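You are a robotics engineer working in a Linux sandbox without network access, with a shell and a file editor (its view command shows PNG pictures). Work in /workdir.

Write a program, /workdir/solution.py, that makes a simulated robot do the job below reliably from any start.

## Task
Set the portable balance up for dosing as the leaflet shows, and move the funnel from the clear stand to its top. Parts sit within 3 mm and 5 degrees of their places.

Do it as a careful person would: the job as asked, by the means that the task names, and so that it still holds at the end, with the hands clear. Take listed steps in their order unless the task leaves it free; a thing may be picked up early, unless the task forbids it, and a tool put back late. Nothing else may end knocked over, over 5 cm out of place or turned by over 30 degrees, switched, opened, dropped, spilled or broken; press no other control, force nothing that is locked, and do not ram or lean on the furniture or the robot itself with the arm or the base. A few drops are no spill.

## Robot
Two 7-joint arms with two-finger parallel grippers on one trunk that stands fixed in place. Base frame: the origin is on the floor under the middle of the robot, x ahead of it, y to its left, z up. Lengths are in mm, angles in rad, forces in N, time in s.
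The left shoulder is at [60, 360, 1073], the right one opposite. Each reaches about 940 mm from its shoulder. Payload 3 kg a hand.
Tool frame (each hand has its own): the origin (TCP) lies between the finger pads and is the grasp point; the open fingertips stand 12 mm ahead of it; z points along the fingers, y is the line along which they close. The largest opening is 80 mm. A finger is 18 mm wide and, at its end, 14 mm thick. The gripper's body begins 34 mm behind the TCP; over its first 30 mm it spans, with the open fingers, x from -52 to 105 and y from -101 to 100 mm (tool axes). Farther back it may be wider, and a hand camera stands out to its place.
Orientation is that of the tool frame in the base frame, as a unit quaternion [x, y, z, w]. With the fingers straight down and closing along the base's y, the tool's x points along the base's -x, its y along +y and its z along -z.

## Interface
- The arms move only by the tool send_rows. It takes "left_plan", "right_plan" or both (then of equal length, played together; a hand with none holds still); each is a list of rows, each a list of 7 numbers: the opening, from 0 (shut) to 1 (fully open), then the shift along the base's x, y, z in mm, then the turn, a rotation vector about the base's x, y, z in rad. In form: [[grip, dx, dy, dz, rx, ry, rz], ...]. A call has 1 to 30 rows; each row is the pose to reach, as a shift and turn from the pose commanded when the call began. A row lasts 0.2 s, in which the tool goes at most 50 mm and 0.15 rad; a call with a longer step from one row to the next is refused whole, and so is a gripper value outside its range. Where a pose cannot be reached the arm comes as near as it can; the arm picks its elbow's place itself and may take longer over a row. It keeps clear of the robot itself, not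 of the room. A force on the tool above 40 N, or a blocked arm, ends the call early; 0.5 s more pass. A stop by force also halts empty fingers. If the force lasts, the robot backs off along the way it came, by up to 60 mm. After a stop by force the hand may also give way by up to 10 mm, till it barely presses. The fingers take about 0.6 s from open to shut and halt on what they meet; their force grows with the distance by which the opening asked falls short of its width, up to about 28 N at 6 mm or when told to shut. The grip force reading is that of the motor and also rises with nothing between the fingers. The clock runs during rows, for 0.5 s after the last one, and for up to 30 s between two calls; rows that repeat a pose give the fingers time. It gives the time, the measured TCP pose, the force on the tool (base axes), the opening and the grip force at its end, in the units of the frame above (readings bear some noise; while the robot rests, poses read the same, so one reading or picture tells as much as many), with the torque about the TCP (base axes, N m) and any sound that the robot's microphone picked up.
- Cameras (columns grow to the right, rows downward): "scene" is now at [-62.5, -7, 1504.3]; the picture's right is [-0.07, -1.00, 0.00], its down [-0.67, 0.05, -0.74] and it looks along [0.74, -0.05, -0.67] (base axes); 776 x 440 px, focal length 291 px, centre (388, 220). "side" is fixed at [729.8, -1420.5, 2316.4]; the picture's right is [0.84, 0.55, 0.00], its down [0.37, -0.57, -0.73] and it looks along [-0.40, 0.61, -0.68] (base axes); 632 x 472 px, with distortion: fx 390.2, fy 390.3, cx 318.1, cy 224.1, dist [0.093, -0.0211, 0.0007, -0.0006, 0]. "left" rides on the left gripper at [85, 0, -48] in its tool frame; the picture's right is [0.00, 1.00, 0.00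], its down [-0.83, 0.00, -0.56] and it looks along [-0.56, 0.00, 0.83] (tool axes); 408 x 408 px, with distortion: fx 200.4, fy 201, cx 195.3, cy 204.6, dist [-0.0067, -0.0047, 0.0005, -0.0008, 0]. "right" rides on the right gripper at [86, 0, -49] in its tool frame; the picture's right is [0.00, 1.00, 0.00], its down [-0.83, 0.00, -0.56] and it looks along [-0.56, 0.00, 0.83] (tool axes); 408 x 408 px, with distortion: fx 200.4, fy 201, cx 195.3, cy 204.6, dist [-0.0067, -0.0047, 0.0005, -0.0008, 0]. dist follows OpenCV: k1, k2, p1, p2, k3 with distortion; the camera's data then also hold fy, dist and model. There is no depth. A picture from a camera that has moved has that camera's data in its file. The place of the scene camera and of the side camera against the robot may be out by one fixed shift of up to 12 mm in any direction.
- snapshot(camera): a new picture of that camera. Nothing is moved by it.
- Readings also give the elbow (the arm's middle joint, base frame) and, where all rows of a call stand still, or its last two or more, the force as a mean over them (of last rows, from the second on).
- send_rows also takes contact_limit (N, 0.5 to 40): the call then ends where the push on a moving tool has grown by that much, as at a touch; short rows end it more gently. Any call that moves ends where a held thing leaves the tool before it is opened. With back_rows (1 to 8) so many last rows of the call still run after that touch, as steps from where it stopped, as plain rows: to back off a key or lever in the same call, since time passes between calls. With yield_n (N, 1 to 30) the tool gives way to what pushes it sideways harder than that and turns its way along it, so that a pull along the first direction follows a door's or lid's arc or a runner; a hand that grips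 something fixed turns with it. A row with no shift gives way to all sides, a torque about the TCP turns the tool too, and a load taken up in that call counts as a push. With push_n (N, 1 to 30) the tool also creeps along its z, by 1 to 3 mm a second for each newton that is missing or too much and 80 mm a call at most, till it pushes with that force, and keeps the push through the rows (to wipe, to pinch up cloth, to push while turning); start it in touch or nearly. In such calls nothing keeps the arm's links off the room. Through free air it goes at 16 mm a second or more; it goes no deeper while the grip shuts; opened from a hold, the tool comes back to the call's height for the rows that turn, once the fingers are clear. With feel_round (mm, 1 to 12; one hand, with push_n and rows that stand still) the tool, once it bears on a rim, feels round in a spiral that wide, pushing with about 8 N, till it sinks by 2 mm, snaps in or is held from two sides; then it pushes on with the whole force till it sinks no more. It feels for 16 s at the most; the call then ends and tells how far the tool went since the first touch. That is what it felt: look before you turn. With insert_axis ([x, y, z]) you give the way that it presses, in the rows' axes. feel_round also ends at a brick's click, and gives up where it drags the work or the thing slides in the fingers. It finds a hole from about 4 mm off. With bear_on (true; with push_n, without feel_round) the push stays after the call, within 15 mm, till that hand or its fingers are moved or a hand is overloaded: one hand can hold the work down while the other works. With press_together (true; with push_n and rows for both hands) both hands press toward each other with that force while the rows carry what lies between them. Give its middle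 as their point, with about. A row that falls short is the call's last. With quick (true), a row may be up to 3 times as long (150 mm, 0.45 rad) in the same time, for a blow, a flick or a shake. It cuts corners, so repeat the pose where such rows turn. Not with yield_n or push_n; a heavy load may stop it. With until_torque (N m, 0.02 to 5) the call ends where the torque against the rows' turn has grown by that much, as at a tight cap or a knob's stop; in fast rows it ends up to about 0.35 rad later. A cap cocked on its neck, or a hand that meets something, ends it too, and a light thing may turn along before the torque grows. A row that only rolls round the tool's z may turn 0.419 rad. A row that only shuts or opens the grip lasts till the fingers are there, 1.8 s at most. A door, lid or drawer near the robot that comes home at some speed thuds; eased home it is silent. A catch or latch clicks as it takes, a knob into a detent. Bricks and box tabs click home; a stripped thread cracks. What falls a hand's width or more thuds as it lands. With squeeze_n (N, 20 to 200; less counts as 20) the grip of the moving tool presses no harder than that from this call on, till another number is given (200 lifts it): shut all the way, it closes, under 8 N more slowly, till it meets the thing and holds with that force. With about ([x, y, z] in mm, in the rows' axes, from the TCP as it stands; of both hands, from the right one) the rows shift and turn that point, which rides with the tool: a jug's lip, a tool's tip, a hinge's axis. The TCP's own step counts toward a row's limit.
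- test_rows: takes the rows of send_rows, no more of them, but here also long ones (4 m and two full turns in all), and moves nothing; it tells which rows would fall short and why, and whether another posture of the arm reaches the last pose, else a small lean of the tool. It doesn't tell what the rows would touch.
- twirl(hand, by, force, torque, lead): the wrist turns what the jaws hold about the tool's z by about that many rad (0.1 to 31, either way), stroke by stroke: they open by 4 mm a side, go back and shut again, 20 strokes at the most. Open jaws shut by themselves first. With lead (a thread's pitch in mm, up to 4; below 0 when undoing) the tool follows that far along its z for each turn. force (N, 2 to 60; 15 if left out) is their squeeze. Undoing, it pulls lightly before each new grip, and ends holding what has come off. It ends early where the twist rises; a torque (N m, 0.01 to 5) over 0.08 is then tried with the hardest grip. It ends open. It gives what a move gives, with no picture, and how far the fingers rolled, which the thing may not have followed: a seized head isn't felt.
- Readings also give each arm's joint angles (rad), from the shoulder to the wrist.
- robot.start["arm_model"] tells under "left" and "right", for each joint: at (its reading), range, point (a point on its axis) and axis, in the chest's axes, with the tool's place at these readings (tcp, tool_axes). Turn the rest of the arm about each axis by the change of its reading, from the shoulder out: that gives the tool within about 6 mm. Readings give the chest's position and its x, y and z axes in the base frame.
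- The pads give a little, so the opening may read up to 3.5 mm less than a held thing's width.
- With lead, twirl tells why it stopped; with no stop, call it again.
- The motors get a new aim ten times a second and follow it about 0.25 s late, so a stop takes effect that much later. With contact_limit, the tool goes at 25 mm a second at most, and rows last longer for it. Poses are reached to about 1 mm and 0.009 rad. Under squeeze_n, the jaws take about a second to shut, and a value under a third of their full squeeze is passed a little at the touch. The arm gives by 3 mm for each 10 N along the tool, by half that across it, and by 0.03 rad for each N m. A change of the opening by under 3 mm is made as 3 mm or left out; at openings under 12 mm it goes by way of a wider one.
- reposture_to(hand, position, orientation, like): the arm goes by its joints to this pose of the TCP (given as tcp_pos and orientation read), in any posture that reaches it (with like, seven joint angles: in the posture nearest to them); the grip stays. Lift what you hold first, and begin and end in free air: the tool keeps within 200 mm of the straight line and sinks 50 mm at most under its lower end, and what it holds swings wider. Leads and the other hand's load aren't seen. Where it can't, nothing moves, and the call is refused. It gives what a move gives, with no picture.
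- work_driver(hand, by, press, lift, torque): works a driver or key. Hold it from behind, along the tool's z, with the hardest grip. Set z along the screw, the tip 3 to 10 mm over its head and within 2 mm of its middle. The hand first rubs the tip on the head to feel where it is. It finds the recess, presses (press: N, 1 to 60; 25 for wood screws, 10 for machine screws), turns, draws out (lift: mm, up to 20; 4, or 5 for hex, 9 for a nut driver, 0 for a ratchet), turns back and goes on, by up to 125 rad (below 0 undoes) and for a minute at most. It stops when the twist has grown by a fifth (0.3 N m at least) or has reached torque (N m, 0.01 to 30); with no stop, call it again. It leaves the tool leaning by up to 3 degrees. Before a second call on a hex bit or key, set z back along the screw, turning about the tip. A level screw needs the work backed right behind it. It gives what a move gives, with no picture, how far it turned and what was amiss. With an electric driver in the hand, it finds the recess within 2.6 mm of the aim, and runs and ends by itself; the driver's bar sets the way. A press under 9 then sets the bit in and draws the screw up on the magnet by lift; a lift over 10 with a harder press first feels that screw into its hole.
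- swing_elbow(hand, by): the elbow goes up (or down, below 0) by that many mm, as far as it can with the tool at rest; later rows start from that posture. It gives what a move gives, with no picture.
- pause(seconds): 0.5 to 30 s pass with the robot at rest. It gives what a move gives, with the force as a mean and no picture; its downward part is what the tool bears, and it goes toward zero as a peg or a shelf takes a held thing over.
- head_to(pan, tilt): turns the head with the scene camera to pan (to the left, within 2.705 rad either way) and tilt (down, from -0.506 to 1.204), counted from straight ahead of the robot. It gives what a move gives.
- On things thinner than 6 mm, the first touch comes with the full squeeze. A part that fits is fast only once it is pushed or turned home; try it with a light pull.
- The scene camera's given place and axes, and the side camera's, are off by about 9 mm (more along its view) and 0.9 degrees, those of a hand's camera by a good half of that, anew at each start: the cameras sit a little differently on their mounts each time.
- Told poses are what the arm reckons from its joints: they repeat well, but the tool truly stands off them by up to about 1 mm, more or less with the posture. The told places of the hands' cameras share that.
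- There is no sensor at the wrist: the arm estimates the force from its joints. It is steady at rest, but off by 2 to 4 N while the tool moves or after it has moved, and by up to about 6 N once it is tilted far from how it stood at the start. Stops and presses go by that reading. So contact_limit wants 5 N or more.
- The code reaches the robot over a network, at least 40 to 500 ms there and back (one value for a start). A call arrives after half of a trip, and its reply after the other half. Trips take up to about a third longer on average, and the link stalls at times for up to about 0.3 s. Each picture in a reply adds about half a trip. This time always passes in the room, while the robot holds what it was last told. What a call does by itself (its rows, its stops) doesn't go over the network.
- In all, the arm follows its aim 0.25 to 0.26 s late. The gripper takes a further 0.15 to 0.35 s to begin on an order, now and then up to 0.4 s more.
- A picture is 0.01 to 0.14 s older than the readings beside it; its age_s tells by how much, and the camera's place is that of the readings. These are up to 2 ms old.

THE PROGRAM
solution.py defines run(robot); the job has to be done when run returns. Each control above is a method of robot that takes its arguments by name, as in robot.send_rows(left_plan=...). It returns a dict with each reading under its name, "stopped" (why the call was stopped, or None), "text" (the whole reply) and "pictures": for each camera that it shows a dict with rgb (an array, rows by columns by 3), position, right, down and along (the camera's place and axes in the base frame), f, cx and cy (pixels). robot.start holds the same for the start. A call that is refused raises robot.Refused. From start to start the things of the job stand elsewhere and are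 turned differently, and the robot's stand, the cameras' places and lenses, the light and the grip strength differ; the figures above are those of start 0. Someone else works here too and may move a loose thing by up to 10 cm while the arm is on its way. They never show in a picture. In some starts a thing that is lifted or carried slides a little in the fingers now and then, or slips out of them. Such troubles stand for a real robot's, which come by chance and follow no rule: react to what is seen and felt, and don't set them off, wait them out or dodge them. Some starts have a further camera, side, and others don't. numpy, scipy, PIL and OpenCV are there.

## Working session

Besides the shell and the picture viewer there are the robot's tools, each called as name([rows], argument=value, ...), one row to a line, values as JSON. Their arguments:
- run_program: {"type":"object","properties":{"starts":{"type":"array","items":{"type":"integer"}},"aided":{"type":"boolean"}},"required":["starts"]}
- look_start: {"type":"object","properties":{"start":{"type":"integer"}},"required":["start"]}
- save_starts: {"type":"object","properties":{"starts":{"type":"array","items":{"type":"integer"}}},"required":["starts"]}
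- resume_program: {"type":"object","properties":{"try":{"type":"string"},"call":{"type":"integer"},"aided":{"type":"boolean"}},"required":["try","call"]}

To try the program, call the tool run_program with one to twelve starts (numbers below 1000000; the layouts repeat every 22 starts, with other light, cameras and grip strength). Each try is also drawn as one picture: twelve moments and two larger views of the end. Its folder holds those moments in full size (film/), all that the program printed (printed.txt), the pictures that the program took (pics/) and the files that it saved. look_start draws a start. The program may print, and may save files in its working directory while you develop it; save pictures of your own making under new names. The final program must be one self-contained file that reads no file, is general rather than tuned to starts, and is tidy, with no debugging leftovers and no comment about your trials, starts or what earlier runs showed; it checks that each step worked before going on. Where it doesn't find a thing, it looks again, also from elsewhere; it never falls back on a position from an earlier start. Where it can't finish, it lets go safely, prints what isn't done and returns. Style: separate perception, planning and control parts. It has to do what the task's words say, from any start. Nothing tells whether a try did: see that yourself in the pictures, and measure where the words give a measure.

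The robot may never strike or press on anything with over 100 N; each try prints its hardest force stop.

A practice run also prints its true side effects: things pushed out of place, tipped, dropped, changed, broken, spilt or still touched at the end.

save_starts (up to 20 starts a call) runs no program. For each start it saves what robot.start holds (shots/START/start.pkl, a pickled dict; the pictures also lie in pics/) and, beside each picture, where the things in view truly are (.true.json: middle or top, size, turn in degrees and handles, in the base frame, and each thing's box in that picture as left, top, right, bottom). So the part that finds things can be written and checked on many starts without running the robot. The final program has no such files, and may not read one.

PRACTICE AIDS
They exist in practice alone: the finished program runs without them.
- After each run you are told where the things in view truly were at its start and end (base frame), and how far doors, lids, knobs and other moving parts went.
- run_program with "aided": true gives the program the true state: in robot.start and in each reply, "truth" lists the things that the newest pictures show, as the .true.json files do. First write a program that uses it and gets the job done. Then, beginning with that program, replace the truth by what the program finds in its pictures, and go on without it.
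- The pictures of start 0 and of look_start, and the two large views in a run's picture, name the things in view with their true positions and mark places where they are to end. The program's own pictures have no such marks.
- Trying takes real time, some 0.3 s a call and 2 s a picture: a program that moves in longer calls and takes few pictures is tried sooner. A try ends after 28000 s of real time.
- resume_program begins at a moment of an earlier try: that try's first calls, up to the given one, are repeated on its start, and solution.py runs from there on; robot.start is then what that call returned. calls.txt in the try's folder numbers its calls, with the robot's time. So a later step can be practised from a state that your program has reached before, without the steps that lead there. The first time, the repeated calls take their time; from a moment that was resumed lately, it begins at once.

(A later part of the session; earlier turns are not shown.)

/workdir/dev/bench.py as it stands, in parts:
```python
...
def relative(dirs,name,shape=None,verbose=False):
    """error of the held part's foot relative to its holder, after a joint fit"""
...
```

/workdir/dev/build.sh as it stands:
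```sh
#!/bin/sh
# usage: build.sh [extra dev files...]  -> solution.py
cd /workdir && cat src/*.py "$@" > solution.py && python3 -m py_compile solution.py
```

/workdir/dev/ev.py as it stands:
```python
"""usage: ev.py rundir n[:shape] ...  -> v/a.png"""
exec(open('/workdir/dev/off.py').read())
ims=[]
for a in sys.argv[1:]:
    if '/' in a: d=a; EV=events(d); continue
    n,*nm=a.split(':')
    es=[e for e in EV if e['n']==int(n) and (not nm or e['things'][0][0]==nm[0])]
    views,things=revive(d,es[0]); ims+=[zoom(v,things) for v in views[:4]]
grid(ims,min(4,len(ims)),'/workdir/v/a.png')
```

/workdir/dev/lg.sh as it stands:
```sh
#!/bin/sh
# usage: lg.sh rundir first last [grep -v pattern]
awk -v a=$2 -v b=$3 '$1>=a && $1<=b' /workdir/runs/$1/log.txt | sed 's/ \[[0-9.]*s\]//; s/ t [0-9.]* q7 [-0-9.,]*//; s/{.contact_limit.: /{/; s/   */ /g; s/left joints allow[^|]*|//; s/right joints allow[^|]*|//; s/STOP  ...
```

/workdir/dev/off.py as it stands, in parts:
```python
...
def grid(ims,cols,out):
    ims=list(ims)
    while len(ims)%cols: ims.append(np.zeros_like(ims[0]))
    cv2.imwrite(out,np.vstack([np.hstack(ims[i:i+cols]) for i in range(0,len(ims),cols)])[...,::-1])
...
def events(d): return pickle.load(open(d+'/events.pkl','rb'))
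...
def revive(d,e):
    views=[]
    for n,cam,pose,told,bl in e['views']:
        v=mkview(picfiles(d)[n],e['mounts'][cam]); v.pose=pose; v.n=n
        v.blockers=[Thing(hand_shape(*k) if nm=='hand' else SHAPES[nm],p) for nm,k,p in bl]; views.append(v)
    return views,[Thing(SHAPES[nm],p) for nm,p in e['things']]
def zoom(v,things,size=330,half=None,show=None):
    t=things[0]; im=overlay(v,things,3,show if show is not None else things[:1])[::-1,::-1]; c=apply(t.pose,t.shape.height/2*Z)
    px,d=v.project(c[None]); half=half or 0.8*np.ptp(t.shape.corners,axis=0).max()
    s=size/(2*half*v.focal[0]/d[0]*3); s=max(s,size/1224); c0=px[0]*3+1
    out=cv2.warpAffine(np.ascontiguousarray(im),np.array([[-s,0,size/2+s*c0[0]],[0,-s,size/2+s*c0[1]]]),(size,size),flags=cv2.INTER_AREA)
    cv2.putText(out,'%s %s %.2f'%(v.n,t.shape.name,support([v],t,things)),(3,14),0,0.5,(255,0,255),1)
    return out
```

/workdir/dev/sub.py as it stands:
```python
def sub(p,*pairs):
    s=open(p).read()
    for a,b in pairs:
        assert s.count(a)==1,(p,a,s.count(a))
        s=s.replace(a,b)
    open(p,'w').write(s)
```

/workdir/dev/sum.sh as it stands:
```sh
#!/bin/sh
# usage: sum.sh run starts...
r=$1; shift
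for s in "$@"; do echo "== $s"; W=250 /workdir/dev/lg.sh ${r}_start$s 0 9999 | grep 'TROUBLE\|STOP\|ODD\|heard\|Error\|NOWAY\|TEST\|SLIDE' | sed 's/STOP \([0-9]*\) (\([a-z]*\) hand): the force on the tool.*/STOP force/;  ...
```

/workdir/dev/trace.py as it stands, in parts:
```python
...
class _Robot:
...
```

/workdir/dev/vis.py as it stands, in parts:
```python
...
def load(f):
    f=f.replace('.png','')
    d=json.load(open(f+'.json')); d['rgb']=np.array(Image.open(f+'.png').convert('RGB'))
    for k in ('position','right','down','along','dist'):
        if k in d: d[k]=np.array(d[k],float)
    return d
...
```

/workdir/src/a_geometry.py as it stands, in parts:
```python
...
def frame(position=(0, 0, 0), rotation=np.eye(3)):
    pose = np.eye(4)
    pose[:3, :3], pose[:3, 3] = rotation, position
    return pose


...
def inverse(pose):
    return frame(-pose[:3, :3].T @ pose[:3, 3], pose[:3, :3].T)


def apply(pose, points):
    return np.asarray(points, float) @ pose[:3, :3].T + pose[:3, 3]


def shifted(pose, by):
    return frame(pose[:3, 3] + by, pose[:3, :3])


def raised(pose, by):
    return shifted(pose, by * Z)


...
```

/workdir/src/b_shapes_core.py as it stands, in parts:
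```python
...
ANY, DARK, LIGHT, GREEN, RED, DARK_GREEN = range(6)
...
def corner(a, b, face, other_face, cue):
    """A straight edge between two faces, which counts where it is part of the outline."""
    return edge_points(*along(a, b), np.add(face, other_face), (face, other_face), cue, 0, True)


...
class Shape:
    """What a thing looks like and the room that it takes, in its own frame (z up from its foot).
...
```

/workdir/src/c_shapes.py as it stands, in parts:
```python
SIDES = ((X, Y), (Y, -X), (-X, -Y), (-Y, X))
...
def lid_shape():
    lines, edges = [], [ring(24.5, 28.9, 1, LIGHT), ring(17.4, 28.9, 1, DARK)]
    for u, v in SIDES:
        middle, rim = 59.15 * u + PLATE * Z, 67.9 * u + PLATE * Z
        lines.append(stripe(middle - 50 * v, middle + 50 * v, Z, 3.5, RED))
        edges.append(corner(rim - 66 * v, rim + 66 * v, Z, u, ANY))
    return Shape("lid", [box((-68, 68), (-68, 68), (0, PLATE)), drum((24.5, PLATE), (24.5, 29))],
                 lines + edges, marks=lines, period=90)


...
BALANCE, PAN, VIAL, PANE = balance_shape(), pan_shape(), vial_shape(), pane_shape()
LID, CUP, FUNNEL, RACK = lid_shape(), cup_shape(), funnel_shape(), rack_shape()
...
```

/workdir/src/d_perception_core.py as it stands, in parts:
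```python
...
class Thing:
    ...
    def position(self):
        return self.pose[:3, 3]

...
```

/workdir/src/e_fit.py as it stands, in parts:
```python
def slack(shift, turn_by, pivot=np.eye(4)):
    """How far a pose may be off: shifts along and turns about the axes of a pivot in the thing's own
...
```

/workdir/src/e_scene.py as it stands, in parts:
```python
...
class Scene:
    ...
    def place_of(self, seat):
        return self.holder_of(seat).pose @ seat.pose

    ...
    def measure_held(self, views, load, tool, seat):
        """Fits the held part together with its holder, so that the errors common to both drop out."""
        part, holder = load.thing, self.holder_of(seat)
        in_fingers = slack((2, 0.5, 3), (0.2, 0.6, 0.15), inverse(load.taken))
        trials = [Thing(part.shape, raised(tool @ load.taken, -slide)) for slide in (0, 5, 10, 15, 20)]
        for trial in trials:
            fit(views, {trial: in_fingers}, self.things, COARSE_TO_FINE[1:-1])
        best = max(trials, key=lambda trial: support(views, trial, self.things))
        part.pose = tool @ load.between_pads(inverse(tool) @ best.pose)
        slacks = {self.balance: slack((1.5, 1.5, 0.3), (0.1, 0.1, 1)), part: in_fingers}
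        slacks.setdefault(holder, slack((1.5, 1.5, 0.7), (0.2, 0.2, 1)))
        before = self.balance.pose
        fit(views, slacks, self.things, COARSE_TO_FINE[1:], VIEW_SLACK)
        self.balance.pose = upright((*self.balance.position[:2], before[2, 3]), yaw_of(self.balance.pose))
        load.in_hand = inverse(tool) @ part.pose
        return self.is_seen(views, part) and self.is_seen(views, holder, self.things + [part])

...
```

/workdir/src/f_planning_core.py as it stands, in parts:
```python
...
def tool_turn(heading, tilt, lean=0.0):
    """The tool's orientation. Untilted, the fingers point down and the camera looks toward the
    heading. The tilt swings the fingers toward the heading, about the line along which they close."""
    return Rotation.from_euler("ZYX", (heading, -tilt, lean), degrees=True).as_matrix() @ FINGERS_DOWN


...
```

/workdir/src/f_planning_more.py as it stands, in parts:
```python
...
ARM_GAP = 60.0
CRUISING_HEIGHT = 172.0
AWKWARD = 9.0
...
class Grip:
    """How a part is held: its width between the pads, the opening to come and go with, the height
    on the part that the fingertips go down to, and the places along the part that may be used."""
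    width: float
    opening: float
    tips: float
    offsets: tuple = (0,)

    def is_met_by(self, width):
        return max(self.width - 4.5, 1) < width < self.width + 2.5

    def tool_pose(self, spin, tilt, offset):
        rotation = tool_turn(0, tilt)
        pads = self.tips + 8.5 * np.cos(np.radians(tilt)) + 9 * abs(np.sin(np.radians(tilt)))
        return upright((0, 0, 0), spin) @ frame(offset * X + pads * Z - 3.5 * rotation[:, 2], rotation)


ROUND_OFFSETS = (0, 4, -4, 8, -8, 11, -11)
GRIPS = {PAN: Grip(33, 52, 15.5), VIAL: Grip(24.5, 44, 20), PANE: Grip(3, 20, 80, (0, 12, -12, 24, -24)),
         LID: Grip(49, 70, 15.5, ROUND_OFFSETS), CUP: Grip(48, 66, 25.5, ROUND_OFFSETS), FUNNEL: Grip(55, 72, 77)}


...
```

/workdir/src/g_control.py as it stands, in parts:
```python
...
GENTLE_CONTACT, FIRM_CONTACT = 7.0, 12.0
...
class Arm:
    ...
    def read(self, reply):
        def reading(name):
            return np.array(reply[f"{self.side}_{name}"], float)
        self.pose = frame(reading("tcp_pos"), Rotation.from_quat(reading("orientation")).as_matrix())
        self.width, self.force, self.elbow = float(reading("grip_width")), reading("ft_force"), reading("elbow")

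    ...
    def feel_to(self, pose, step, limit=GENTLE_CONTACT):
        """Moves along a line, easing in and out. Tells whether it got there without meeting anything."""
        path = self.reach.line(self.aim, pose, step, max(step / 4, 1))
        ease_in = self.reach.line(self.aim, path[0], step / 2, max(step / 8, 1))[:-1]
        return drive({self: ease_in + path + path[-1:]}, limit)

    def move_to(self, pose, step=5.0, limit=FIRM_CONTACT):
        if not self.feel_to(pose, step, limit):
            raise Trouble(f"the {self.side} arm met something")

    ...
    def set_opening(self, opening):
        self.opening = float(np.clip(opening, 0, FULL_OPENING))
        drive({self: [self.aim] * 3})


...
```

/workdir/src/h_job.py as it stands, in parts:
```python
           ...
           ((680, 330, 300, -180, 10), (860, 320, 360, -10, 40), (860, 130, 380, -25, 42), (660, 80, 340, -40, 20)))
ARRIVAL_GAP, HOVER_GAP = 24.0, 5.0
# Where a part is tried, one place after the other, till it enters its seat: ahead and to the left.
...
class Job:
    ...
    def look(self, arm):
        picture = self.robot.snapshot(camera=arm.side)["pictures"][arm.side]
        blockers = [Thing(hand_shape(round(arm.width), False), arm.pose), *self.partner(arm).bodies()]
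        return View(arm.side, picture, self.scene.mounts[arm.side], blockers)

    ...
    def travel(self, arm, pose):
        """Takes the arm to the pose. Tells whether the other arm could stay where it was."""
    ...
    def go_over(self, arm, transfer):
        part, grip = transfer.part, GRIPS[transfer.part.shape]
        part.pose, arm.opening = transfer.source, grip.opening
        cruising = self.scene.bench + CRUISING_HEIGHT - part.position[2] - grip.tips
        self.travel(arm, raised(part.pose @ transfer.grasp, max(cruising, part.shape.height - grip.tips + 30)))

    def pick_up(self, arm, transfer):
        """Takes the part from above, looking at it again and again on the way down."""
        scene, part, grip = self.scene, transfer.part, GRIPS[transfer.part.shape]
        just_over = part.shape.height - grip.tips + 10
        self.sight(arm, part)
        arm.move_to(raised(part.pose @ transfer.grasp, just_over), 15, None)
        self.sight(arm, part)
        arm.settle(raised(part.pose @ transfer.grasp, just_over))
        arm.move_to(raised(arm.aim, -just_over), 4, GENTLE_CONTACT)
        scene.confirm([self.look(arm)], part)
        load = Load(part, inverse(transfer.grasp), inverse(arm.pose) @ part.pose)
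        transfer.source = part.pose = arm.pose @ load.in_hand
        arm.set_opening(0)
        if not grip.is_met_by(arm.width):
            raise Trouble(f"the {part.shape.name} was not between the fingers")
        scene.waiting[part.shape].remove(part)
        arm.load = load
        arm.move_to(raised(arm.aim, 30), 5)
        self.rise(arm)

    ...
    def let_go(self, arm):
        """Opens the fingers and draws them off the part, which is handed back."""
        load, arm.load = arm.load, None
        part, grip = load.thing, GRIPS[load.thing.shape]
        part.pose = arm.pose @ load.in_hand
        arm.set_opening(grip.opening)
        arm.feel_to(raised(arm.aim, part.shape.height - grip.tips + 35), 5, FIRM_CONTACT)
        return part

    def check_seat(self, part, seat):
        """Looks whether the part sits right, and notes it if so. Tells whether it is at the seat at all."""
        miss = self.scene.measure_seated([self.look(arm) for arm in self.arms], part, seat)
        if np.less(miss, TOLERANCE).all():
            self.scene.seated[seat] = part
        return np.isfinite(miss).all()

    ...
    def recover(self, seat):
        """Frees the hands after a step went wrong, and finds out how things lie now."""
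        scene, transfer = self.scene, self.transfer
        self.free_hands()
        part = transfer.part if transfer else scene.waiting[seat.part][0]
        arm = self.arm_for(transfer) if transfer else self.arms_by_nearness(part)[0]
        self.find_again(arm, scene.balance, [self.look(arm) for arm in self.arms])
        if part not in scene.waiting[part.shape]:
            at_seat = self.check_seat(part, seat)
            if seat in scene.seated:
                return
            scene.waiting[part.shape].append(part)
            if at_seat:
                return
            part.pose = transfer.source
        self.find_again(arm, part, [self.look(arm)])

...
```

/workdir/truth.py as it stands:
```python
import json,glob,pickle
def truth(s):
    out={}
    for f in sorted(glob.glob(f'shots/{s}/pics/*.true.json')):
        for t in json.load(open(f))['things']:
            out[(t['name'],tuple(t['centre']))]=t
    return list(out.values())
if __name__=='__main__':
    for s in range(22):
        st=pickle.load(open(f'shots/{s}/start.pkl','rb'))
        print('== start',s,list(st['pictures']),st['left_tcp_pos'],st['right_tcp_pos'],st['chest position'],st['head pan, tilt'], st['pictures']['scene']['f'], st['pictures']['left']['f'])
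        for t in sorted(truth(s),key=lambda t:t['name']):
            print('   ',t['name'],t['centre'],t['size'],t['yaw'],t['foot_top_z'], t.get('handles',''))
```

```bash
cd /workdir && n=$(grep -m1 AWAY runs/032_start11/log.txt | cut -d' ' -f1); W=150 dev/lg.sh 032_start11 $((n+3)) $((n+36)) 'TEXT' | head -36;  dev/sum.sh 032 11
```

```text
269 rows l 30 [106.2 244.8 0. ] g0 -> [862.6 264.7 919.7] f [-1.2 1.1 -2. ] w 0.0
270 rows l 7 [ 0. 0. -126.1] g0 -> [862.9 264.9 793.6] f [ 1.7 1.8 -2.3] w 0.0
271 is_seen lid True (929.1 209.0 725.6 y5.5 l0.0) 0.90 err [-0.9 2. 0.1] yaw -85.0 tilt 0
272 rows l 19 [ 0. 0. -48.] g0 {7.0} -> [863.6 265. 753.1] f [ 0.1 1.7 -1.6] w 0.0 STOP 18 (left hand): the force on the tool changed by as much as wa
273 rows l 2 [ 0. 0. -2.] g0 -> [863.1 265. 753.1] f [0.9 1.4 1. ] w 0.0
274 rows l 12 [48. 8. 0.] g0 -> [910.3 273.2 752.9] f [-2.8 2.4 1.7] w 0.0
275 rows l 7 [ 0. 0. 40.] g0 -> [911.1 272.6 791.1] f [ 1.8 1.8 -3.5] w 0.0
276 rows l 9 [ 0. 0. 121.5] g80 -> [910.8 272.1 912.3] f [ 0.8 2.5 -2.4] w 79.7
277 is_seen lid True (963.2 205.3 725.6 y85.9 l0.0) 0.93 err [-1.8 1.3 0.1] yaw -94.0 tilt 0
277 seek lid True (963.2 205.3 725.6 y-4.1 l0.0)
277 plan_step NONE
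279 rows r 2 [-0.3 -0.1 0.4] g80 -> [ 500.6 -329.9 1025.6] f [ 0.1 -1. 0.5] w 79.9
281 rows l 5 [ -3.6 -1.6 -118.9] g0 -> [907.7 271.2 793.2] f [ 0.3 3. -3.2] w 0.0
282 is_seen lid True (963.4 205.8 725.6 y-4.0 l0.0) 0.90 err [-1.6 1.8 0.1] yaw -94.0 tilt 0
283 rows l 19 [ 0. 0. -48.] g0 {7.0} -> [907.7 271.2 752.9] f [ 0. 2.5 -0.7] w 0.0 STOP 18 (left hand): the force on the tool changed by as much as wa
284 rows l 2 [ 0. 0. -2.] g0 -> [907.9 271.2 752.9] f [-0.7 2.5 2.1] w 0.0
285 rows l 17 [-69. 11.8 0. ] g0 -> [838.6 282.9 753.1] f [3.8 1.5 1.6] w 0.0
286 rows l 7 [ 0. 0. 40.] g0 -> [838.3 282.7 790.8] f [ 0.9 1.4 -3.5] w 0.0
287 rows l 9 [ 0. 0. 121.8] g80 -> [838.3 283. 912.4] f [ 1.6 2.1 -1.6] w 79.9
288 is_seen lid True (908.5 227.4 725.6 y5.4 l0.0) 0.93 err [-1.5 1.4 0.1] yaw -85.0 tilt 0
288 seek lid True (908.5 227.4 725.6 y5.4 l0.0)
288 plan_step the lid on the posts left cost 3.6 grasp [-0.5 -1.7 30.4] pick [-9.6 30. -0. ] spare 18 place [-0.7 30. -0. ] spare 75 whole True
290 rows l 30 [ 68.4 -55.3 0.1] g70 -> [906.7 227.9 913.3] f [ 0.4 1.9 -2.4] w 70.0
292 rows r 15 [264.6 93.8 -69.3] g80 -> [ 764.5 -235.5 956.1] f [-1.2 0. -1.3] w 79.9
292 post_observer [ 764.5 -235.5 956.1] [88.2 45.4 -0.3]
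293 is_seen lid True (908.0 227.2 725.6 y-84.7 l0.0) 0.87 err [-2. 1.2 0.1] yaw -85.0 tilt 0
294 rows l 11 [ -0.4 -0.2 -133. ] g70 -> [906.6 227.9 779.5] f [0.8 1.1 0. ] w 70.0
295 is_seen lid True (908.8 227.6 725.6 y-84.7 l0.0) 0.66 err [-1.2 1.6 0.1] yaw -85.0 tilt 0
296 rows l 2 [0.7 0.4 0. ] g70 {12.0} -> [906.6 227.8 779.6] f [0.9 1.1 0.1] w 70.0
297 rows l 2 [ 0.5 0.1 -0.1] g70 {12.0} -> [907.8 228. 779.6] f [ 1.5 0.1 -1.3] w 70.0
298 rows l 2 [-0.7 -0.1 -0.1] g70 {12.0} -> [906.7 227.9 779.4] f [ 1.1 0.7 -1.8] w 70.0
299 rows l 2 [0.4 0. 0.1] g70 {12.0} -> [906.7 228.1 779.3] f [ 0.3 1.2 -1.5] w 70.0
300 rows l 8 [ 0. 0. -23.5] g70 {7.0} -> [907.1 227.6 756. ] f [ 0.8 2.4 -2.6] w 70.0
301 is_seen lid True (910.8 224.4 725.6 y-84.7 l0.0) 0.45 err [ 0.8 -1.6 0.1] yaw -85.0 tilt 0
== 11
272 rows l 19 [ 0. 0. -48.] g0 {7.0} -> [863.6 265. 753.1] f [ 0.1 1.7 -1.6] w 0.0 STOP force
283 rows l 19 [ 0. 0. -48.] g0 {7.0} -> [907.7 271.2 752.9] f [ 0. 2.5 -0.7] w 0.0 STOP force
303 rows l 9 [ 0. 0. 30.] g0 {12.0} -> [907.5 227.5 782. ] f [ 0.4 1. -3.6] w 38.1 STOP 7 (left hand): the held thing left the too
303 TROUBLE the lid slipped out of the fingers
318 TROUBLE the lid is not where it was
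343 measure_held lid True off seat [ 0.1 0.6 25.2 1.2 -0.4 0.3] SLIDE [-0.6 0.3 -5. ]
349 rows l 10 [ 0. 0. -11.4] g0 {7.0} -> [769.9 -35.8 906.1] f [ 1.8 1.9 -2.1] w 48.2 STOP force
359 rows l 9 [ 0. 0. -10.1] g0 {7.0} -> [770. -35.9 905.9] f [ 0.2 2.9 -2.1] w 48.2 STOP force
384 rows l 10 [ 0. 0. -10.9] g0 {7.0} -> [773. -36.1 907.4] f [ 1. 1.9 -1.6] w 48.2 STOP force
394 rows l 10 [ 0. 0. -11.5] g0 {7.0} -> [770.1 -36.4 906.2] f [ 0.9 2.3 -3.5] w 48.2 STOP force
416 rows l 10 [ 0. 0. -11.] g0 {7.0} -> [770.5 -35.5 903.9] f [ 1.5 2. -1.4] w 48.2 STOP force
```

```bash
cd /workdir && W=150 dev/lg.sh 032_start11 301 425 'TEXT\|rows l [1-6] \|rows r\|PRINT' | grep -v 'is_seen balance' | sed 's/is_seen //; s/measure_held lid True//' | head -60; python3 dev/ev.py runs/032_start11 301:lid 318:lid 348:lid
```

```text
301 lid True (910.8 224.4 725.6 y-84.7 l0.0) 0.45 err [ 0.8 -1.6 0.1] yaw -85.0 tilt 0
303 rows l 9 [ 0. 0. 30.] g0 {12.0} -> [907.5 227.5 782. ] f [ 0.4 1. -3.6] w 38.1 STOP 7 (left hand): the held thing left the tool; the commanded pos
303 TROUBLE the lid slipped out of the fingers
305 rows l 9 [ 0. 0. 130.3] g50 -> [907.5 227.7 912.1] f [ 1. 1.8 -2.9] w 50.5
308 seek balance True (773.3 -36.0 725.6 y14.3 l0.0)
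310 lid False (771.9 -37.4 861.6 y-75.0 l5.8) 0.00 0.37 err [-137.3 -263.2 136. ] yaw -84.0 tilt 0
310 measure_seated the lid on the posts [inf inf] [ 1.2 -1.8 -4.1 -4.3 -3.9 0.5]
311 lid True (907.3 227.3 725.6 y-84.0 l0.2) 0.86 err [-2.7 0.3 0.1] yaw -84.0 tilt 0
311 seek lid True (907.3 227.3 725.6 y-84.0 l0.2)
311 plan_step the lid on the posts left cost 3.5 grasp [-0.5 -1.7 30.4] pick [-8.9 30. -0.3] spare 19 place [-0.7 30. -0. ] spare 73 whole True
315 post_observer [ 766.3 -236.9 956.2] [88. 45.5 -0.3]
316 lid True (907.7 226.9 725.6 y-84.0 l0.2) 0.87 err [-2.3 -0. 0.1] yaw -84.0 tilt 0
317 rows l 11 [ 0.4 -0.3 -133. ] g70 -> [906.1 227.1 779.6] f [ 0.8 2.6 -1. ] w 69.6
318 TROUBLE the lid is not where it was
320 rows l 9 [ 0. 0. 133.2] g80 -> [906.1 227.2 912.7] f [ 0.6 1.7 -2.7] w 79.7
323 seek balance True (773.3 -36.0 725.6 y14.3 l0.0)
324 lid True (917.0 277.3 725.6 y5.7 l0.0) 0.84 err [-3. 0.3 0.1] yaw -85.0 tilt 0
324 seek lid True (917.0 277.3 725.6 y-84.3 l0.0)
324 plan_step the lid on the posts left cost 3.9 grasp [ 0.5 1.9 30.5] pick [-189.3 -35. 0. ] spare 22 place [-180.7 -35. 0. ] spare 83 whole True
326 rows l 30 [-50.8 56.2 0. ] g70 -> [855.4 283.4 913.2] f [ 0.3 2. -3.8] w 69.6
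329 post_observer [ 766.4 -236.5 956.2] [88. 46.1 0.3]
330 lid True (917.6 277.5 725.6 y95.7 l0.0) 0.93 err [-2.4 0.5 0.1] yaw -85.0 tilt 0
331 rows l 11 [ 0.6 0.2 -133. ] g70 -> [915.1 278. 779.3] f [ 2.1 1.9 -1.2] w 69.6
332 lid True (918.3 277.7 725.6 y95.7 l0.0) 0.87 err [-1.7 0.7 0.1] yaw -85.0 tilt 0
334 rows l 8 [ 0. 0. -23.5] g70 {7.0} -> [916.3 278. 756. ] f [ 0.9 2.4 -1. ] w 69.6
335 lid True (918.2 277.7 725.6 y95.7 l0.0) 0.79 err [-1.8 0.7 0.1] yaw -85.0 tilt 0
337 rows l 9 [ 0. 0. 30.] g0 {12.0} -> [916.6 277.9 786.3] f [ 0.2 1.8 -4.4] w 48.2
338 rows l 10 [ 0. 0. 141.7] g0 -> [916.5 277.9 927.8] f [ 0.2 1.9 -5.3] w 48.2
340 rows l 14 [-145.2 -313.9 0.2] g0 -> [770.8 -36.5 928.5] f [ 0.9 2.4 -3.6] w 48.2
343 lid True (772.6 -35.9 890.8 y104.6 l1.2) 0.77 0.36 err [-1.1 1.1 0.3] yaw -76.0 tilt 1
343  off seat [ 0.1 0.6 25.2 1.2 -0.4 0.3] SLIDE [-0.6 0.3 -5. ]
348 lid True (773.2 -35.9 877.1 y104.2 l0.2) 0.75 0.33 err [-1.9 1.1 1.6] yaw -76.0 tilt 0
348  off seat [ 0.2 -0.2 11.4 -0.2 0. -0.1] SLIDE [-0.5 0.1 -4.3]
349 rows l 10 [ 0. 0. -11.4] g0 {7.0} -> [769.9 -35.8 906.1] f [ 1.8 1.9 -2.1] w 48.2 STOP 9 (left hand): the force on the tool changed by as much as 
352 lid True (773.3 -36.6 877.3 y104.2 l0.3) 0.76 0.37 err [-1.6 0.4 0.8] yaw -76.0 tilt 0
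352  off seat [-0.4 -0.1 11.6 0.3 -0.1 -0.1] SLIDE [-0.8 0.2 -4.6]
358 lid True (772.0 -35.9 875.8 y104.3 l0.2) 0.75 0.38 err [-2. 1.1 0.3] yaw -76.0 tilt 0
358  off seat [ 0.4 1. 10.1 -0.1 0.1 0. ] SLIDE [-0.5 0.4 -4.9]
359 rows l 9 [ 0. 0. -10.1] g0 {7.0} -> [770. -35.9 905.9] f [ 0.2 2.9 -2.1] w 48.2 STOP 9 (left hand): the force on the tool changed by as much as wa
362 lid True (771.4 -35.6 876.4 y104.3 l0.3) 0.76 0.33 err [-1.6 0.4 0.9] yaw -76.0 tilt 0
362  off seat [ 0.8 1.6 10.8 0.3 -0.1 -0. ] SLIDE [-0.4 0.3 -5. ]
368 lid True (773.7 -36.5 876.3 y104.3 l0.3) 0.77 0.33 err [-1.3 0.5 0.8] yaw -76.0 tilt 0
368  off seat [-0.5 -0.4 10.6 0.3 -0. -0. ] SLIDE [-0.6 0.1 -5. ]
374 lid True (774.8 -36.6 876.0 y104.3 l0.5) 0.75 0.35 err [-1.4 0.4 0.5] yaw -76.0 tilt 0
374  off seat [-1.1 -1.5 10.3 -0.5 0.1 0. ] SLIDE [-0.4 0.2 -5.4]
380 lid True (774.4 -35.2 877.3 y104.3 l0.4) 0.75 0.36 err [-1.5 0.8 0.8] yaw -76.0 tilt 0
380  off seat [ 0.5 -1.5 11.7 0.4 -0.2 -0.1] SLIDE [-0.6 0.3 -4.6]
383 lid True (774.4 -36.4 876.5 y104.3 l0.3) 0.75 0.34 err [-1.6 0.6 1. ] yaw -76.0 tilt 0
383  off seat [-0.8 -1.2 10.9 -0.3 0.2 0. ] SLIDE [-0.7 0.3 -4.9]
384 rows l 10 [ 0. 0. -10.9] g0 {7.0} -> [773. -36.1 907.4] f [ 1. 1.9 -1.6] w 48.2 STOP 8 (left hand): the force on the tool changed by as much as wa
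387 lid True (774.4 -36.9 875.4 y104.3 l0.1) 0.74 0.37 err [-1.6 1.1 -0.1] yaw -76.0 tilt 0
387  off seat [-1.3 -0.9 9.7 -0.1 0. -0. ] SLIDE [-0.8 0.2 -5.3]
393 lid True (773.0 -36.8 877.1 y104.3 l0.3) 0.75 0.37 err [-1.9 0.2 0.6] yaw -76.0 tilt 0
393  off seat [-0.7 0.3 11.5 0.3 -0.1 -0. ] SLIDE [-1. 0.2 -4.9]
394 rows l 10 [ 0. 0. -11.5] g0 {7.0} -> [770.1 -36.4 906.2] f [ 0.9 2.3 -3.5] w 48.2 STOP 9 (left hand): the force on the tool changed by as much as 
397 lid True (773.9 -36.8 877.5 y104.4 l0.9) 0.76 0.40 err [-1.9 1.2 1. ] yaw -76.0 tilt 1
397  off seat [-0.9 -0.5 11.9 0.9 0.2 0.1] SLIDE [-0.9 0.2 -4.8]
403 lid True (772.6 -34.3 876.3 y104.5 l0.4) 0.76 0.32 err [-1.3 0.8 0.8] yaw -76.0 tilt 0
403  off seat [ 1.9 0.1 10.7 0.3 0.2 0.2] SLIDE [-0.5 0.1 -5. ]
409 lid True (772.3 -34.9 876.8 y104.5 l0.1) 0.76 0.32 err [-1.6 1.1 1.3] yaw -76.0 tilt 0Traceback (most recent call last):
  File "/workdir/dev/ev.py", line 8, in <module>
    views,things=revive(d,es[0]); ims+=[zoom(v,things) for v in views[:4]]
                          ~~^^^
IndexError: list index out of range
```

View /workdir/v/a.png

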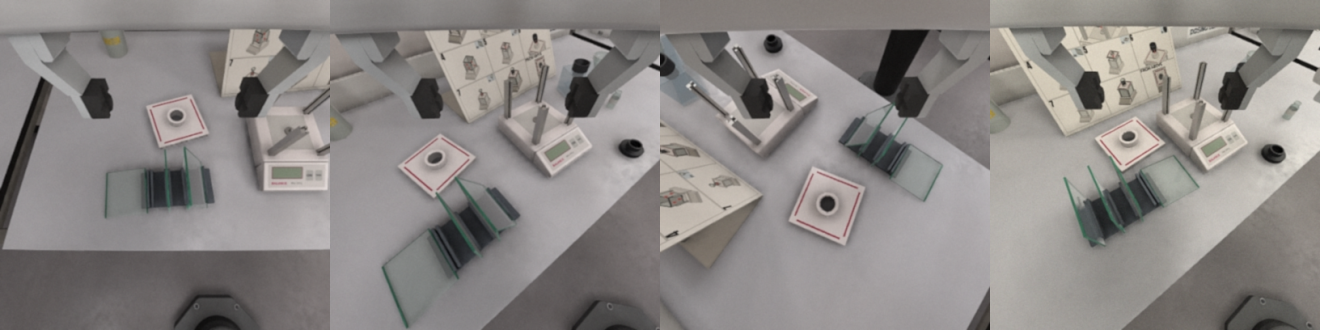

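```bash
cd /workdir && grep -h 'calibrate' runs/032_start11/log.txt runs/024_start11/log.txt runs/025_start12/log.txt runs/025_start13/log.txt| cut -c1-150; W=150 dev/lg.sh 032_start11 348 352 'rows' | grep balance; cat > /tmp/t.py <<'E'
exec(open('/workdir/dev/off.py').read())
d='runs/032_start11'; e=[e for e in events(d) if e['n']==348][0]
views,things=revive(d,e); show=[t for t in things if t.shape in (LID,BALANCE)]
grid([zoom(v,things,600,130,show) for v in views],2,'/workdir/v/a.png')
E
python3 /tmp/t.py
```

```text
40 calibrate 725.6 [array([-0.3,  2.9, -1.8,  0.1,  0.5, -0.3]), array([ 1.3,  1.9,  2.9, -0.1, -0.6,  0. ])] [14.1s]
40 calibrate 725.9 [array([-0.3,  2.7, -1.7,  0. ,  0.5, -0.3]), array([ 1.4,  1.9,  2.9, -0.1, -0.6,  0. ])] [11.0s]
40 calibrate 724.6 [array([-2.4, -3.5, -5.5,  0. , -0.3,  0. ]), array([-0.4,  1.9,  9. , -0.1,  0.1,  0.1])] [14.7s]
40 calibrate 725.7 [array([ 1.3,  4.3, -6.2,  0. ,  0.2,  0.5]), array([ -1.1,   2.5, -14.3,  -0.2,   0.4,   0.4])] [14.0s]
348 is_seen balance True (773.1 -36.1 725.6 y14.3 l0.0) 0.00 0.61 err [ 1. -0.6 0.6] yaw -76.0 tilt 0
352 is_seen balance True (773.1 -36.2 725.6 y14.3 l0.0) 0.00 0.61 err [ 1. -0.6 0.6] yaw -76.0 tilt 0
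```

View /workdir/v/a.png

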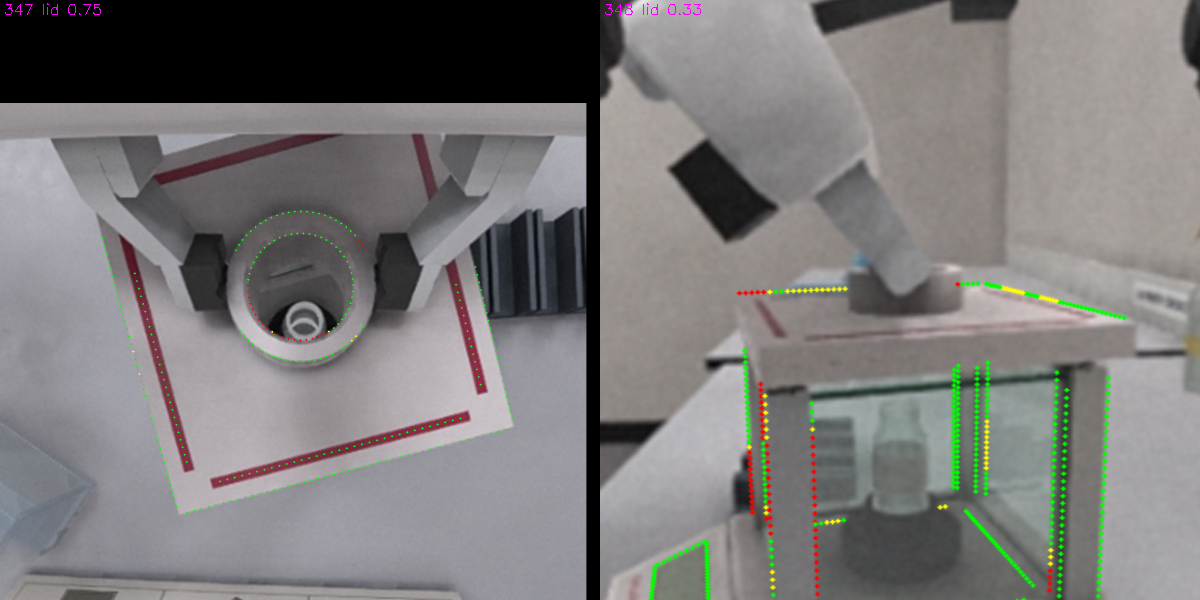

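```bash
cd /workdir && cat > /tmp/t.py <<'E'
exec(open('/workdir/dev/bench.py').read())
dirs=sorted(glob.glob('runs/02[458]_start*')+glob.glob('runs/032*'))
def lid2(vert=1,bottom=1,wall=1):
    edges=[LID.edges]
    for u,v in SIDES:
        foot=67.9*u
        if bottom: edges.append(corner(foot-66*v,foot+66*v,-Z,u,ANY))
        edges+=vert*[corner(67.9*(u+v)+1*Z,67.9*(u+v)+12*Z,u,v,ANY)]
    return Shape('lid',LID.solids,edges,wall*[((24.5,15),(24.5,28),ANY)],period=90)
k=int(sys.argv[1])
if k==0:
    relative(dirs,'lid'); relative(dirs,'lid',lid2(3,1,1)); relative(dirs,'lid',lid2(3,0,2))
    VIEW_SLACK=slack(1.2,0.2); relative(dirs,'lid',lid2(3,1,1))
else:
    for vs in (slack(0.6,0.1),slack(1.2,0.2)):
        VIEW_SLACK=vs
        for nm in ('pan','vial','cup','funnel'): relative(dirs,nm)
E
export OMP_NUM_THREADS=1 OPENBLAS_NUM_THREADS=1; time (python3 /tmp/t.py 0 > /tmp/a.txt &  python3 /tmp/t.py 1 > /tmp/b.txt; wait); cat /tmp/a.txt /tmp/b.txt
```

```text
lid tool x,y,z mean [-0.44  0.13 -0.3 ] rms [1.01 0.33 0.45]
lid tool x,y,z mean [-0.06  0.1  -0.76] rms [0.62 0.31 0.79]
lid tool x,y,z mean [-0.12  0.09 -0.37] rms [0.5  0.28 0.51]
lid tool x,y,z mean [ 0.01  0.04 -1.23] rms [0.51 0.41 1.4 ]
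pan tool x,y,z mean [ 0.11  0.15 -0.04] rms [0.32 0.22 0.23]
vial tool x,y,z mean [-0.37 -0.04 -0.08] rms [0.6  0.19 0.35]
cup tool x,y,z mean [-0.02 -0.03  0.27] rms [0.37 0.24 0.32]
funnel tool x,y,z mean [0.24 0.15 1.01] rms [0.5  0.26 1.06]
pan tool x,y,z mean [ 0.19  0.15 -0.01] rms [0.35 0.25 0.19]
vial tool x,y,z mean [-0.25 -0.12 -0.08] rms [0.66 0.26 0.36]
cup tool x,y,z mean [ 0.02 -0.07  0.27] rms [0.39 0.28 0.32]
funnel tool x,y,z mean [0.22 0.15 0.82] rms [0.49 0.29 0.87]
real	0m47.666s
user	1m23.048s
sys	0m0.715s
```

```bash
cd /workdir && python3 - <<'E'
exec(open('dev/sub.py').read())
sub('src/c_shapes.py',('''        edges.append(corner(rim - 66 * v, rim + 66 * v, Z, u, ANY))
''','''        edges.append(corner(rim - 66 * v, rim + 66 * v, Z, u, ANY))
        edges += 3 * [corner(67.9 * (u + v) + Z, 67.9 * (u + v) + 12 * Z, u, v, ANY)]
'''),('lines + edges, marks=lines, period=90)','lines + edges, 2 * [((24.5, 15), (24.5, 28), ANY)], lines, period=90)'))
sub('src/h_job.py',('''            at_seat = self.check_seat(part, seat)
''','''            over_seat = np.linalg.norm((arm.pose - scene.place_of(seat))[:2, 3]) < 80
            at_seat = over_seat and self.check_seat(part, seat)
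'''))
E
cat > dev/x_slip.py <<'E'


def run(robot):
    r=_Robot(robot); self=Job(r); out=[]
    try:
        arm=self.arms[1]
        def vial():
            self.look(arm); return np.array(next(t for t in r.truth if 'dosing vial' in t['name'])['centre'])
        arm.move_to(frame((700,-300,950),tool_turn(0,0)),40,None)
        for i in range(22):
            c=vial(); arm.opening=44; g=frame(c+(0,0,-1),tool_turn(0,0))
            arm.move_to(raised(g,70),30,None); c=vial(); g=frame(c+(0,0,-1),tool_turn(0,0)); arm.move_to(raised(g,50),20,None); arm.move_to(g,10,None); arm.set_opening(0); s=[]
            for step,p in ((5,raised(g,30)),(20,raised(g,170)),(28,shifted(g,(0,130,170))),(28,raised(g,170))):
                arm.move_to(p,step,None); s.append('%.0f/%.0f'%((vial()-arm.pose[:3,3])[2]-1,arm.width))
            out.append(' '.join(s)); 
            if arm.width>5: arm.move_to(raised(g,45),20,None); arm.feel_to(g,4)
            arm.set_opening(44); arm.move_to(raised(g,150),25,None)
            if vial()[2]<750: break
    except Exception as e: out.append(repr(e))
    open('slips.txt','w').write(' | '.join(out)+'\n'); open('log.txt','w').write('\n'.join(_LOG)+'\n')
E
dev/build.sh dev/trace.py dev/x_slip.py
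```

```text
(no output)
```

run_program(starts=[18,6], aided=true)

```text
start 18: the program ran to its end; ended at 675 s after 419 calls; force stops 0; side effects: none; picture: runs/033_start18/film.png
truly, at the start (base frame, mm): black vial pan middle [712.0, -219.0, 738.0], turned -120.0 degrees; dosing vial middle [689.0, -374.0, 753.0], turned -126.0 degrees; glass pane middle [699.0, 234.0, 782.0], turned -23.0 degrees; glass pane middle [684.0, 197.0, 782.0], turned -23.0 degrees; glass pane middle [668.0, 160.0, 782.0], turned -23.0 degrees; glass pane middle [652.0, 124.0, 782.0], turned -23.0 degrees; shield lid middle [914.0, 205.0, 740.0], turned -119.0 degrees; black funnel cup middle [841.0, -254.0, 810.0], turned -110.0 degrees; powder funnel middle [817.0, -319.0, 795.0], turned -110.0 degrees; pane rack middle [676.0, 179.0, 739.0], turned -113.0 degrees; clear stand middle [829.0, -287.0, 767.0], turned -110.0 degrees
truly, at the end (base frame, mm): black vial pan middle [712.0, -219.0, 738.0], turned -120.0 degrees; dosing vial middle [692.0, -372.0, 753.0], turned -135.0 degrees; glass pane middle [699.0, 234.0, 782.0], turned -23.0 degrees; glass pane middle [684.0, 197.0, 782.0], turned -23.0 degrees; glass pane middle [668.0, 160.0, 782.0], turned -23.0 degrees; glass pane middle [652.0, 124.0, 782.0], turned -23.0 degrees; shield lid middle [914.0, 205.0, 740.0], turned -119.0 degrees; black funnel cup middle [841.0, -254.0, 810.0], turned -110.0 degrees; powder funnel middle [817.0, -319.0, 795.0], turned -110.0 degrees; clear stand middle [829.0, -287.0, 767.0], turned -110.0 degrees; pane rack middle [676.0, 179.0, 739.0], turned -113.0 degrees; portable balance middle [780.0, -50.0, 798.0], turned -90.0 degrees

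start 6: the program ran to its end; ended at 8 s after 6 calls; force stops 0; side effects: dose stand is still touched; picture: runs/033_start6/film.png
truly, at the start (base frame, mm): black vial pan middle [667.0, -184.0, 738.0], turned -92.0 degrees; dosing vial middle [810.0, -372.0, 753.0], turned -79.0 degrees; glass pane middle [668.0, 310.0, 782.0], turned 22.0 degrees; glass pane middle [683.0, 273.0, 782.0], turned 22.0 degrees; glass pane middle [698.0, 236.0, 782.0], turned 22.0 degrees; glass pane middle [713.0, 199.0, 782.0], turned 22.0 degrees; shield lid middle [899.0, 240.0, 740.0], turned -81.0 degrees; black funnel cup middle [901.0, -205.0, 810.0], turned -128.0 degrees; powder funnel middle [858.0, -260.0, 795.0], turned -128.0 degrees; pane rack middle [691.0, 254.0, 739.0], turned -68.0 degrees; portable balance middle [780.0, -50.0, 798.0], turned -90.0 degrees; clear stand middle [879.0, -233.0, 767.0], turned -128.0 degrees
truly, at the end (base frame, mm): black vial pan middle [667.0, -184.0, 738.0], turned -92.0 degrees; dosing vial middle [810.0, -372.0, 753.0], turned -79.0 degrees; glass pane middle [668.0, 310.0, 782.0], turned 22.0 degrees; glass pane middle [683.0, 273.0, 782.0], turned 22.0 degrees; glass pane middle [698.0, 236.0, 782.0], turned 22.0 degrees; glass pane middle [713.0, 199.0, 782.0], turned 22.0 degrees; shield lid middle [899.0, 240.0, 740.0], turned -81.0 degrees; black funnel cup middle [902.0, -204.0, 810.0], turned -128.0 degrees; powder funnel middle [859.0, -260.0, 795.0], turned -128.0 degrees; clear stand middle [880.0, -233.0, 767.0], turned -128.0 degrees; pane rack middle [691.0, 254.0, 739.0], turned -68.0 degrees; portable balance middle [780.0, -50.0, 798.0], turned -90.0 degrees; leaflet middle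 [1109.0, -115.0, 858.0], turned -96.0 degrees
```

```bash
cd /workdir && cat runs/033*/slips.txt | sed 's/-0\//0\//g; s/\/2[345]//g'; grep -h 'left the tool\|thud' runs/033*/log.txt | grep -v TEXT | cut -c1-120
```

```text
1 1 1 0 | 0 0 1 0 | 1 1 1 1 | 1 1 2 1 | 0 0 0 0 | 0 0 0 0 | -19 -19 -20 -19 | 1 1 1 0 | 1 1 1 1 | 1 2 1 1 | 1 1 0 0 | 2 1 1 1 | 0 1 0 0 | 1 1 1 1 | 0 1 1 1 | 1 0 1 1 | 0 0 1 1 | 0 1 1 0 | 1 0 2 1 | 0 0 1 1 | 0 1 0 0 | 1 1 1 1
Trouble('the right arm met something')
```

```bash
cd /workdir && python3 - <<'E'
exec(open('dev/sub.py').read())
sub('src/f_planning_more.py',('CRUISING_HEIGHT = 172.0','CRUISING_HEIGHT = 177.0'),
('''    """How a part is held: its width between the pads, the opening to come and go with, the height
    on the part that the fingertips go down to, and the places along the part that may be used."""
    width: float
    opening: float
    tips: float
    offsets: tuple = (0,)
''','''    """How a part is held: its width between the pads, the opening to come and go with, the least
    heights on the part of the fingertips and of the palm, and the places along the part that may be used."""
    width: float
    opening: float
    tips: float
    palm: float = 0.0
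    offsets: tuple = (0,)
'''),
('''        rotation = tool_turn(0, tilt)
        pads = self.tips + 8.5 * np.cos(np.radians(tilt)) + 9 * abs(np.sin(np.radians(tilt)))
''','''        rotation, cos, sin = tool_turn(0, tilt), np.cos(np.radians(tilt)), abs(np.sin(np.radians(tilt)))
        pads = max(self.tips + 8.5 * cos + 9 * sin, self.palm - 37.5 * cos + 14 * sin)
'''),
('''GRIPS = {PAN: Grip(33, 52, 15.5), VIAL: Grip(24.5, 44, 20), PANE: Grip(3, 20, 80, (0, 12, -12, 24, -24)),
         LID: Grip(49, 70, 15.5, ROUND_OFFSETS), CUP: Grip(48, 66, 25.5, ROUND_OFFSETS), FUNNEL: Grip(55, 72, 77)}
''','''GRIPS = {PAN: Grip(33, 52, 15.5), VIAL: Grip(24.5, 44, 20), PANE: Grip(3, 20, 67, 106, (0, 12, -12, 24, -24)),
         LID: Grip(49, 70, 15.5, 0, ROUND_OFFSETS), CUP: Grip(48, 66, 24, 0, ROUND_OFFSETS), FUNNEL: Grip(55, 72, 76)}


def grasp_depth(shape, grasp):
    """How far the fingertips reach down past the part's top."""
    return shape.height - apply(grasp, [(9, 0, 12), (-9, 0, 12)])[:, 2].min()
'''))
sub('src/h_job.py',('ARRIVAL_GAP, HOVER_GAP = 24.0, 5.0','ARRIVAL_GAP, HOVER_GAP = 30.0, 5.0'),
('''        part, grip = transfer.part, GRIPS[transfer.part.shape]
        part.pose, arm.opening = transfer.source, grip.opening
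        cruising = self.scene.bench + CRUISING_HEIGHT - part.position[2] - grip.tips
        self.travel(arm, raised(part.pose @ transfer.grasp, max(cruising, part.shape.height - grip.tips + 30)))
''','''        part = transfer.part
        part.pose, arm.opening = transfer.source, GRIPS[part.shape].opening
        gap = max(self.scene.bench + CRUISING_HEIGHT - part.position[2] - part.shape.height, 30)
        self.travel(arm, raised(part.pose @ transfer.grasp, grasp_depth(part.shape, transfer.grasp) + gap))
'''),
('just_over = part.shape.height - grip.tips + 10','just_over = grasp_depth(part.shape, transfer.grasp) + 10'),
('''        part, grip = load.thing, GRIPS[load.thing.shape]
        part.pose = arm.pose @ load.in_hand
        arm.set_opening(grip.opening)
        arm.feel_to(raised(arm.aim, part.shape.height - grip.tips + 35), 5, FIRM_CONTACT)
''','''        part = load.thing
        part.pose = arm.pose @ load.in_hand
        arm.set_opening(GRIPS[part.shape].opening)
        arm.feel_to(raised(arm.aim, grasp_depth(part.shape, inverse(load.taken)) + 35), 5, FIRM_CONTACT)
'''))
sub('src/e_scene.py',('for slide in (0, 5, 10, 15, 20)]','for slide in range(0, 26, 5)]'))
E
export OMP_NUM_THREADS=1 OPENBLAS_NUM_THREADS=1; (python3 dev/t_plan.py 6 8 > /tmp/a.txt &  python3 dev/t_plan.py 9 17 > /tmp/b.txt; wait); cat /tmp/a.txt /tmp/b.txt | cut -c1-400; dev/build.sh dev/trace.py
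```

```text
6 B17/27 paR1(18,5,o0|74) viR1(10,5,o0|58) paL5(-73,35,o14|68) paL5(18,35,o14|78) paL2(-73,10,o1|59) paL0(17,10,o1|87) liL2(3,25,o1|85) cuR4(-5,25,o1|43) fuR0(2,10,o1|82) 21s
8 B17/27 HALF6[ 770. -180.] paR1(18,5,o0|74) viR1(10,5,o0|58) paL5(-73,35,o14|68) paL5(18,35,o14|78) paL1(-73,10,o1|59) paL0(17,10,o1|87) liL10(-162,-40,o10|78) cuR3(2,10,o1|50) fuR0(2,10,o1|82) 32s
9 B17/27 paR1(18,5,o0|74) viR2(18,15,o1|67) paL5(-73,35,o14|68) paL4(18,30,o14|78) paL2(-73,10,o1|59) paL0(17,10,o1|87) liL2(3,25,o1|85) cuR3(2,10,o1|50) fuR0(2,10,o1|82) 24s
17 B17/27 paR3(198,-10,o1|66) viR1(10,5,o0|58) paL5(-73,35,o14|60) paL5(18,30,o14|78) paL2(-73,10,o1|59) paL0(17,10,o1|87) liL4(-163,-35,o2|78) cuR3(2,10,o1|50) fuR0(2,10,o1|82) 23s
```

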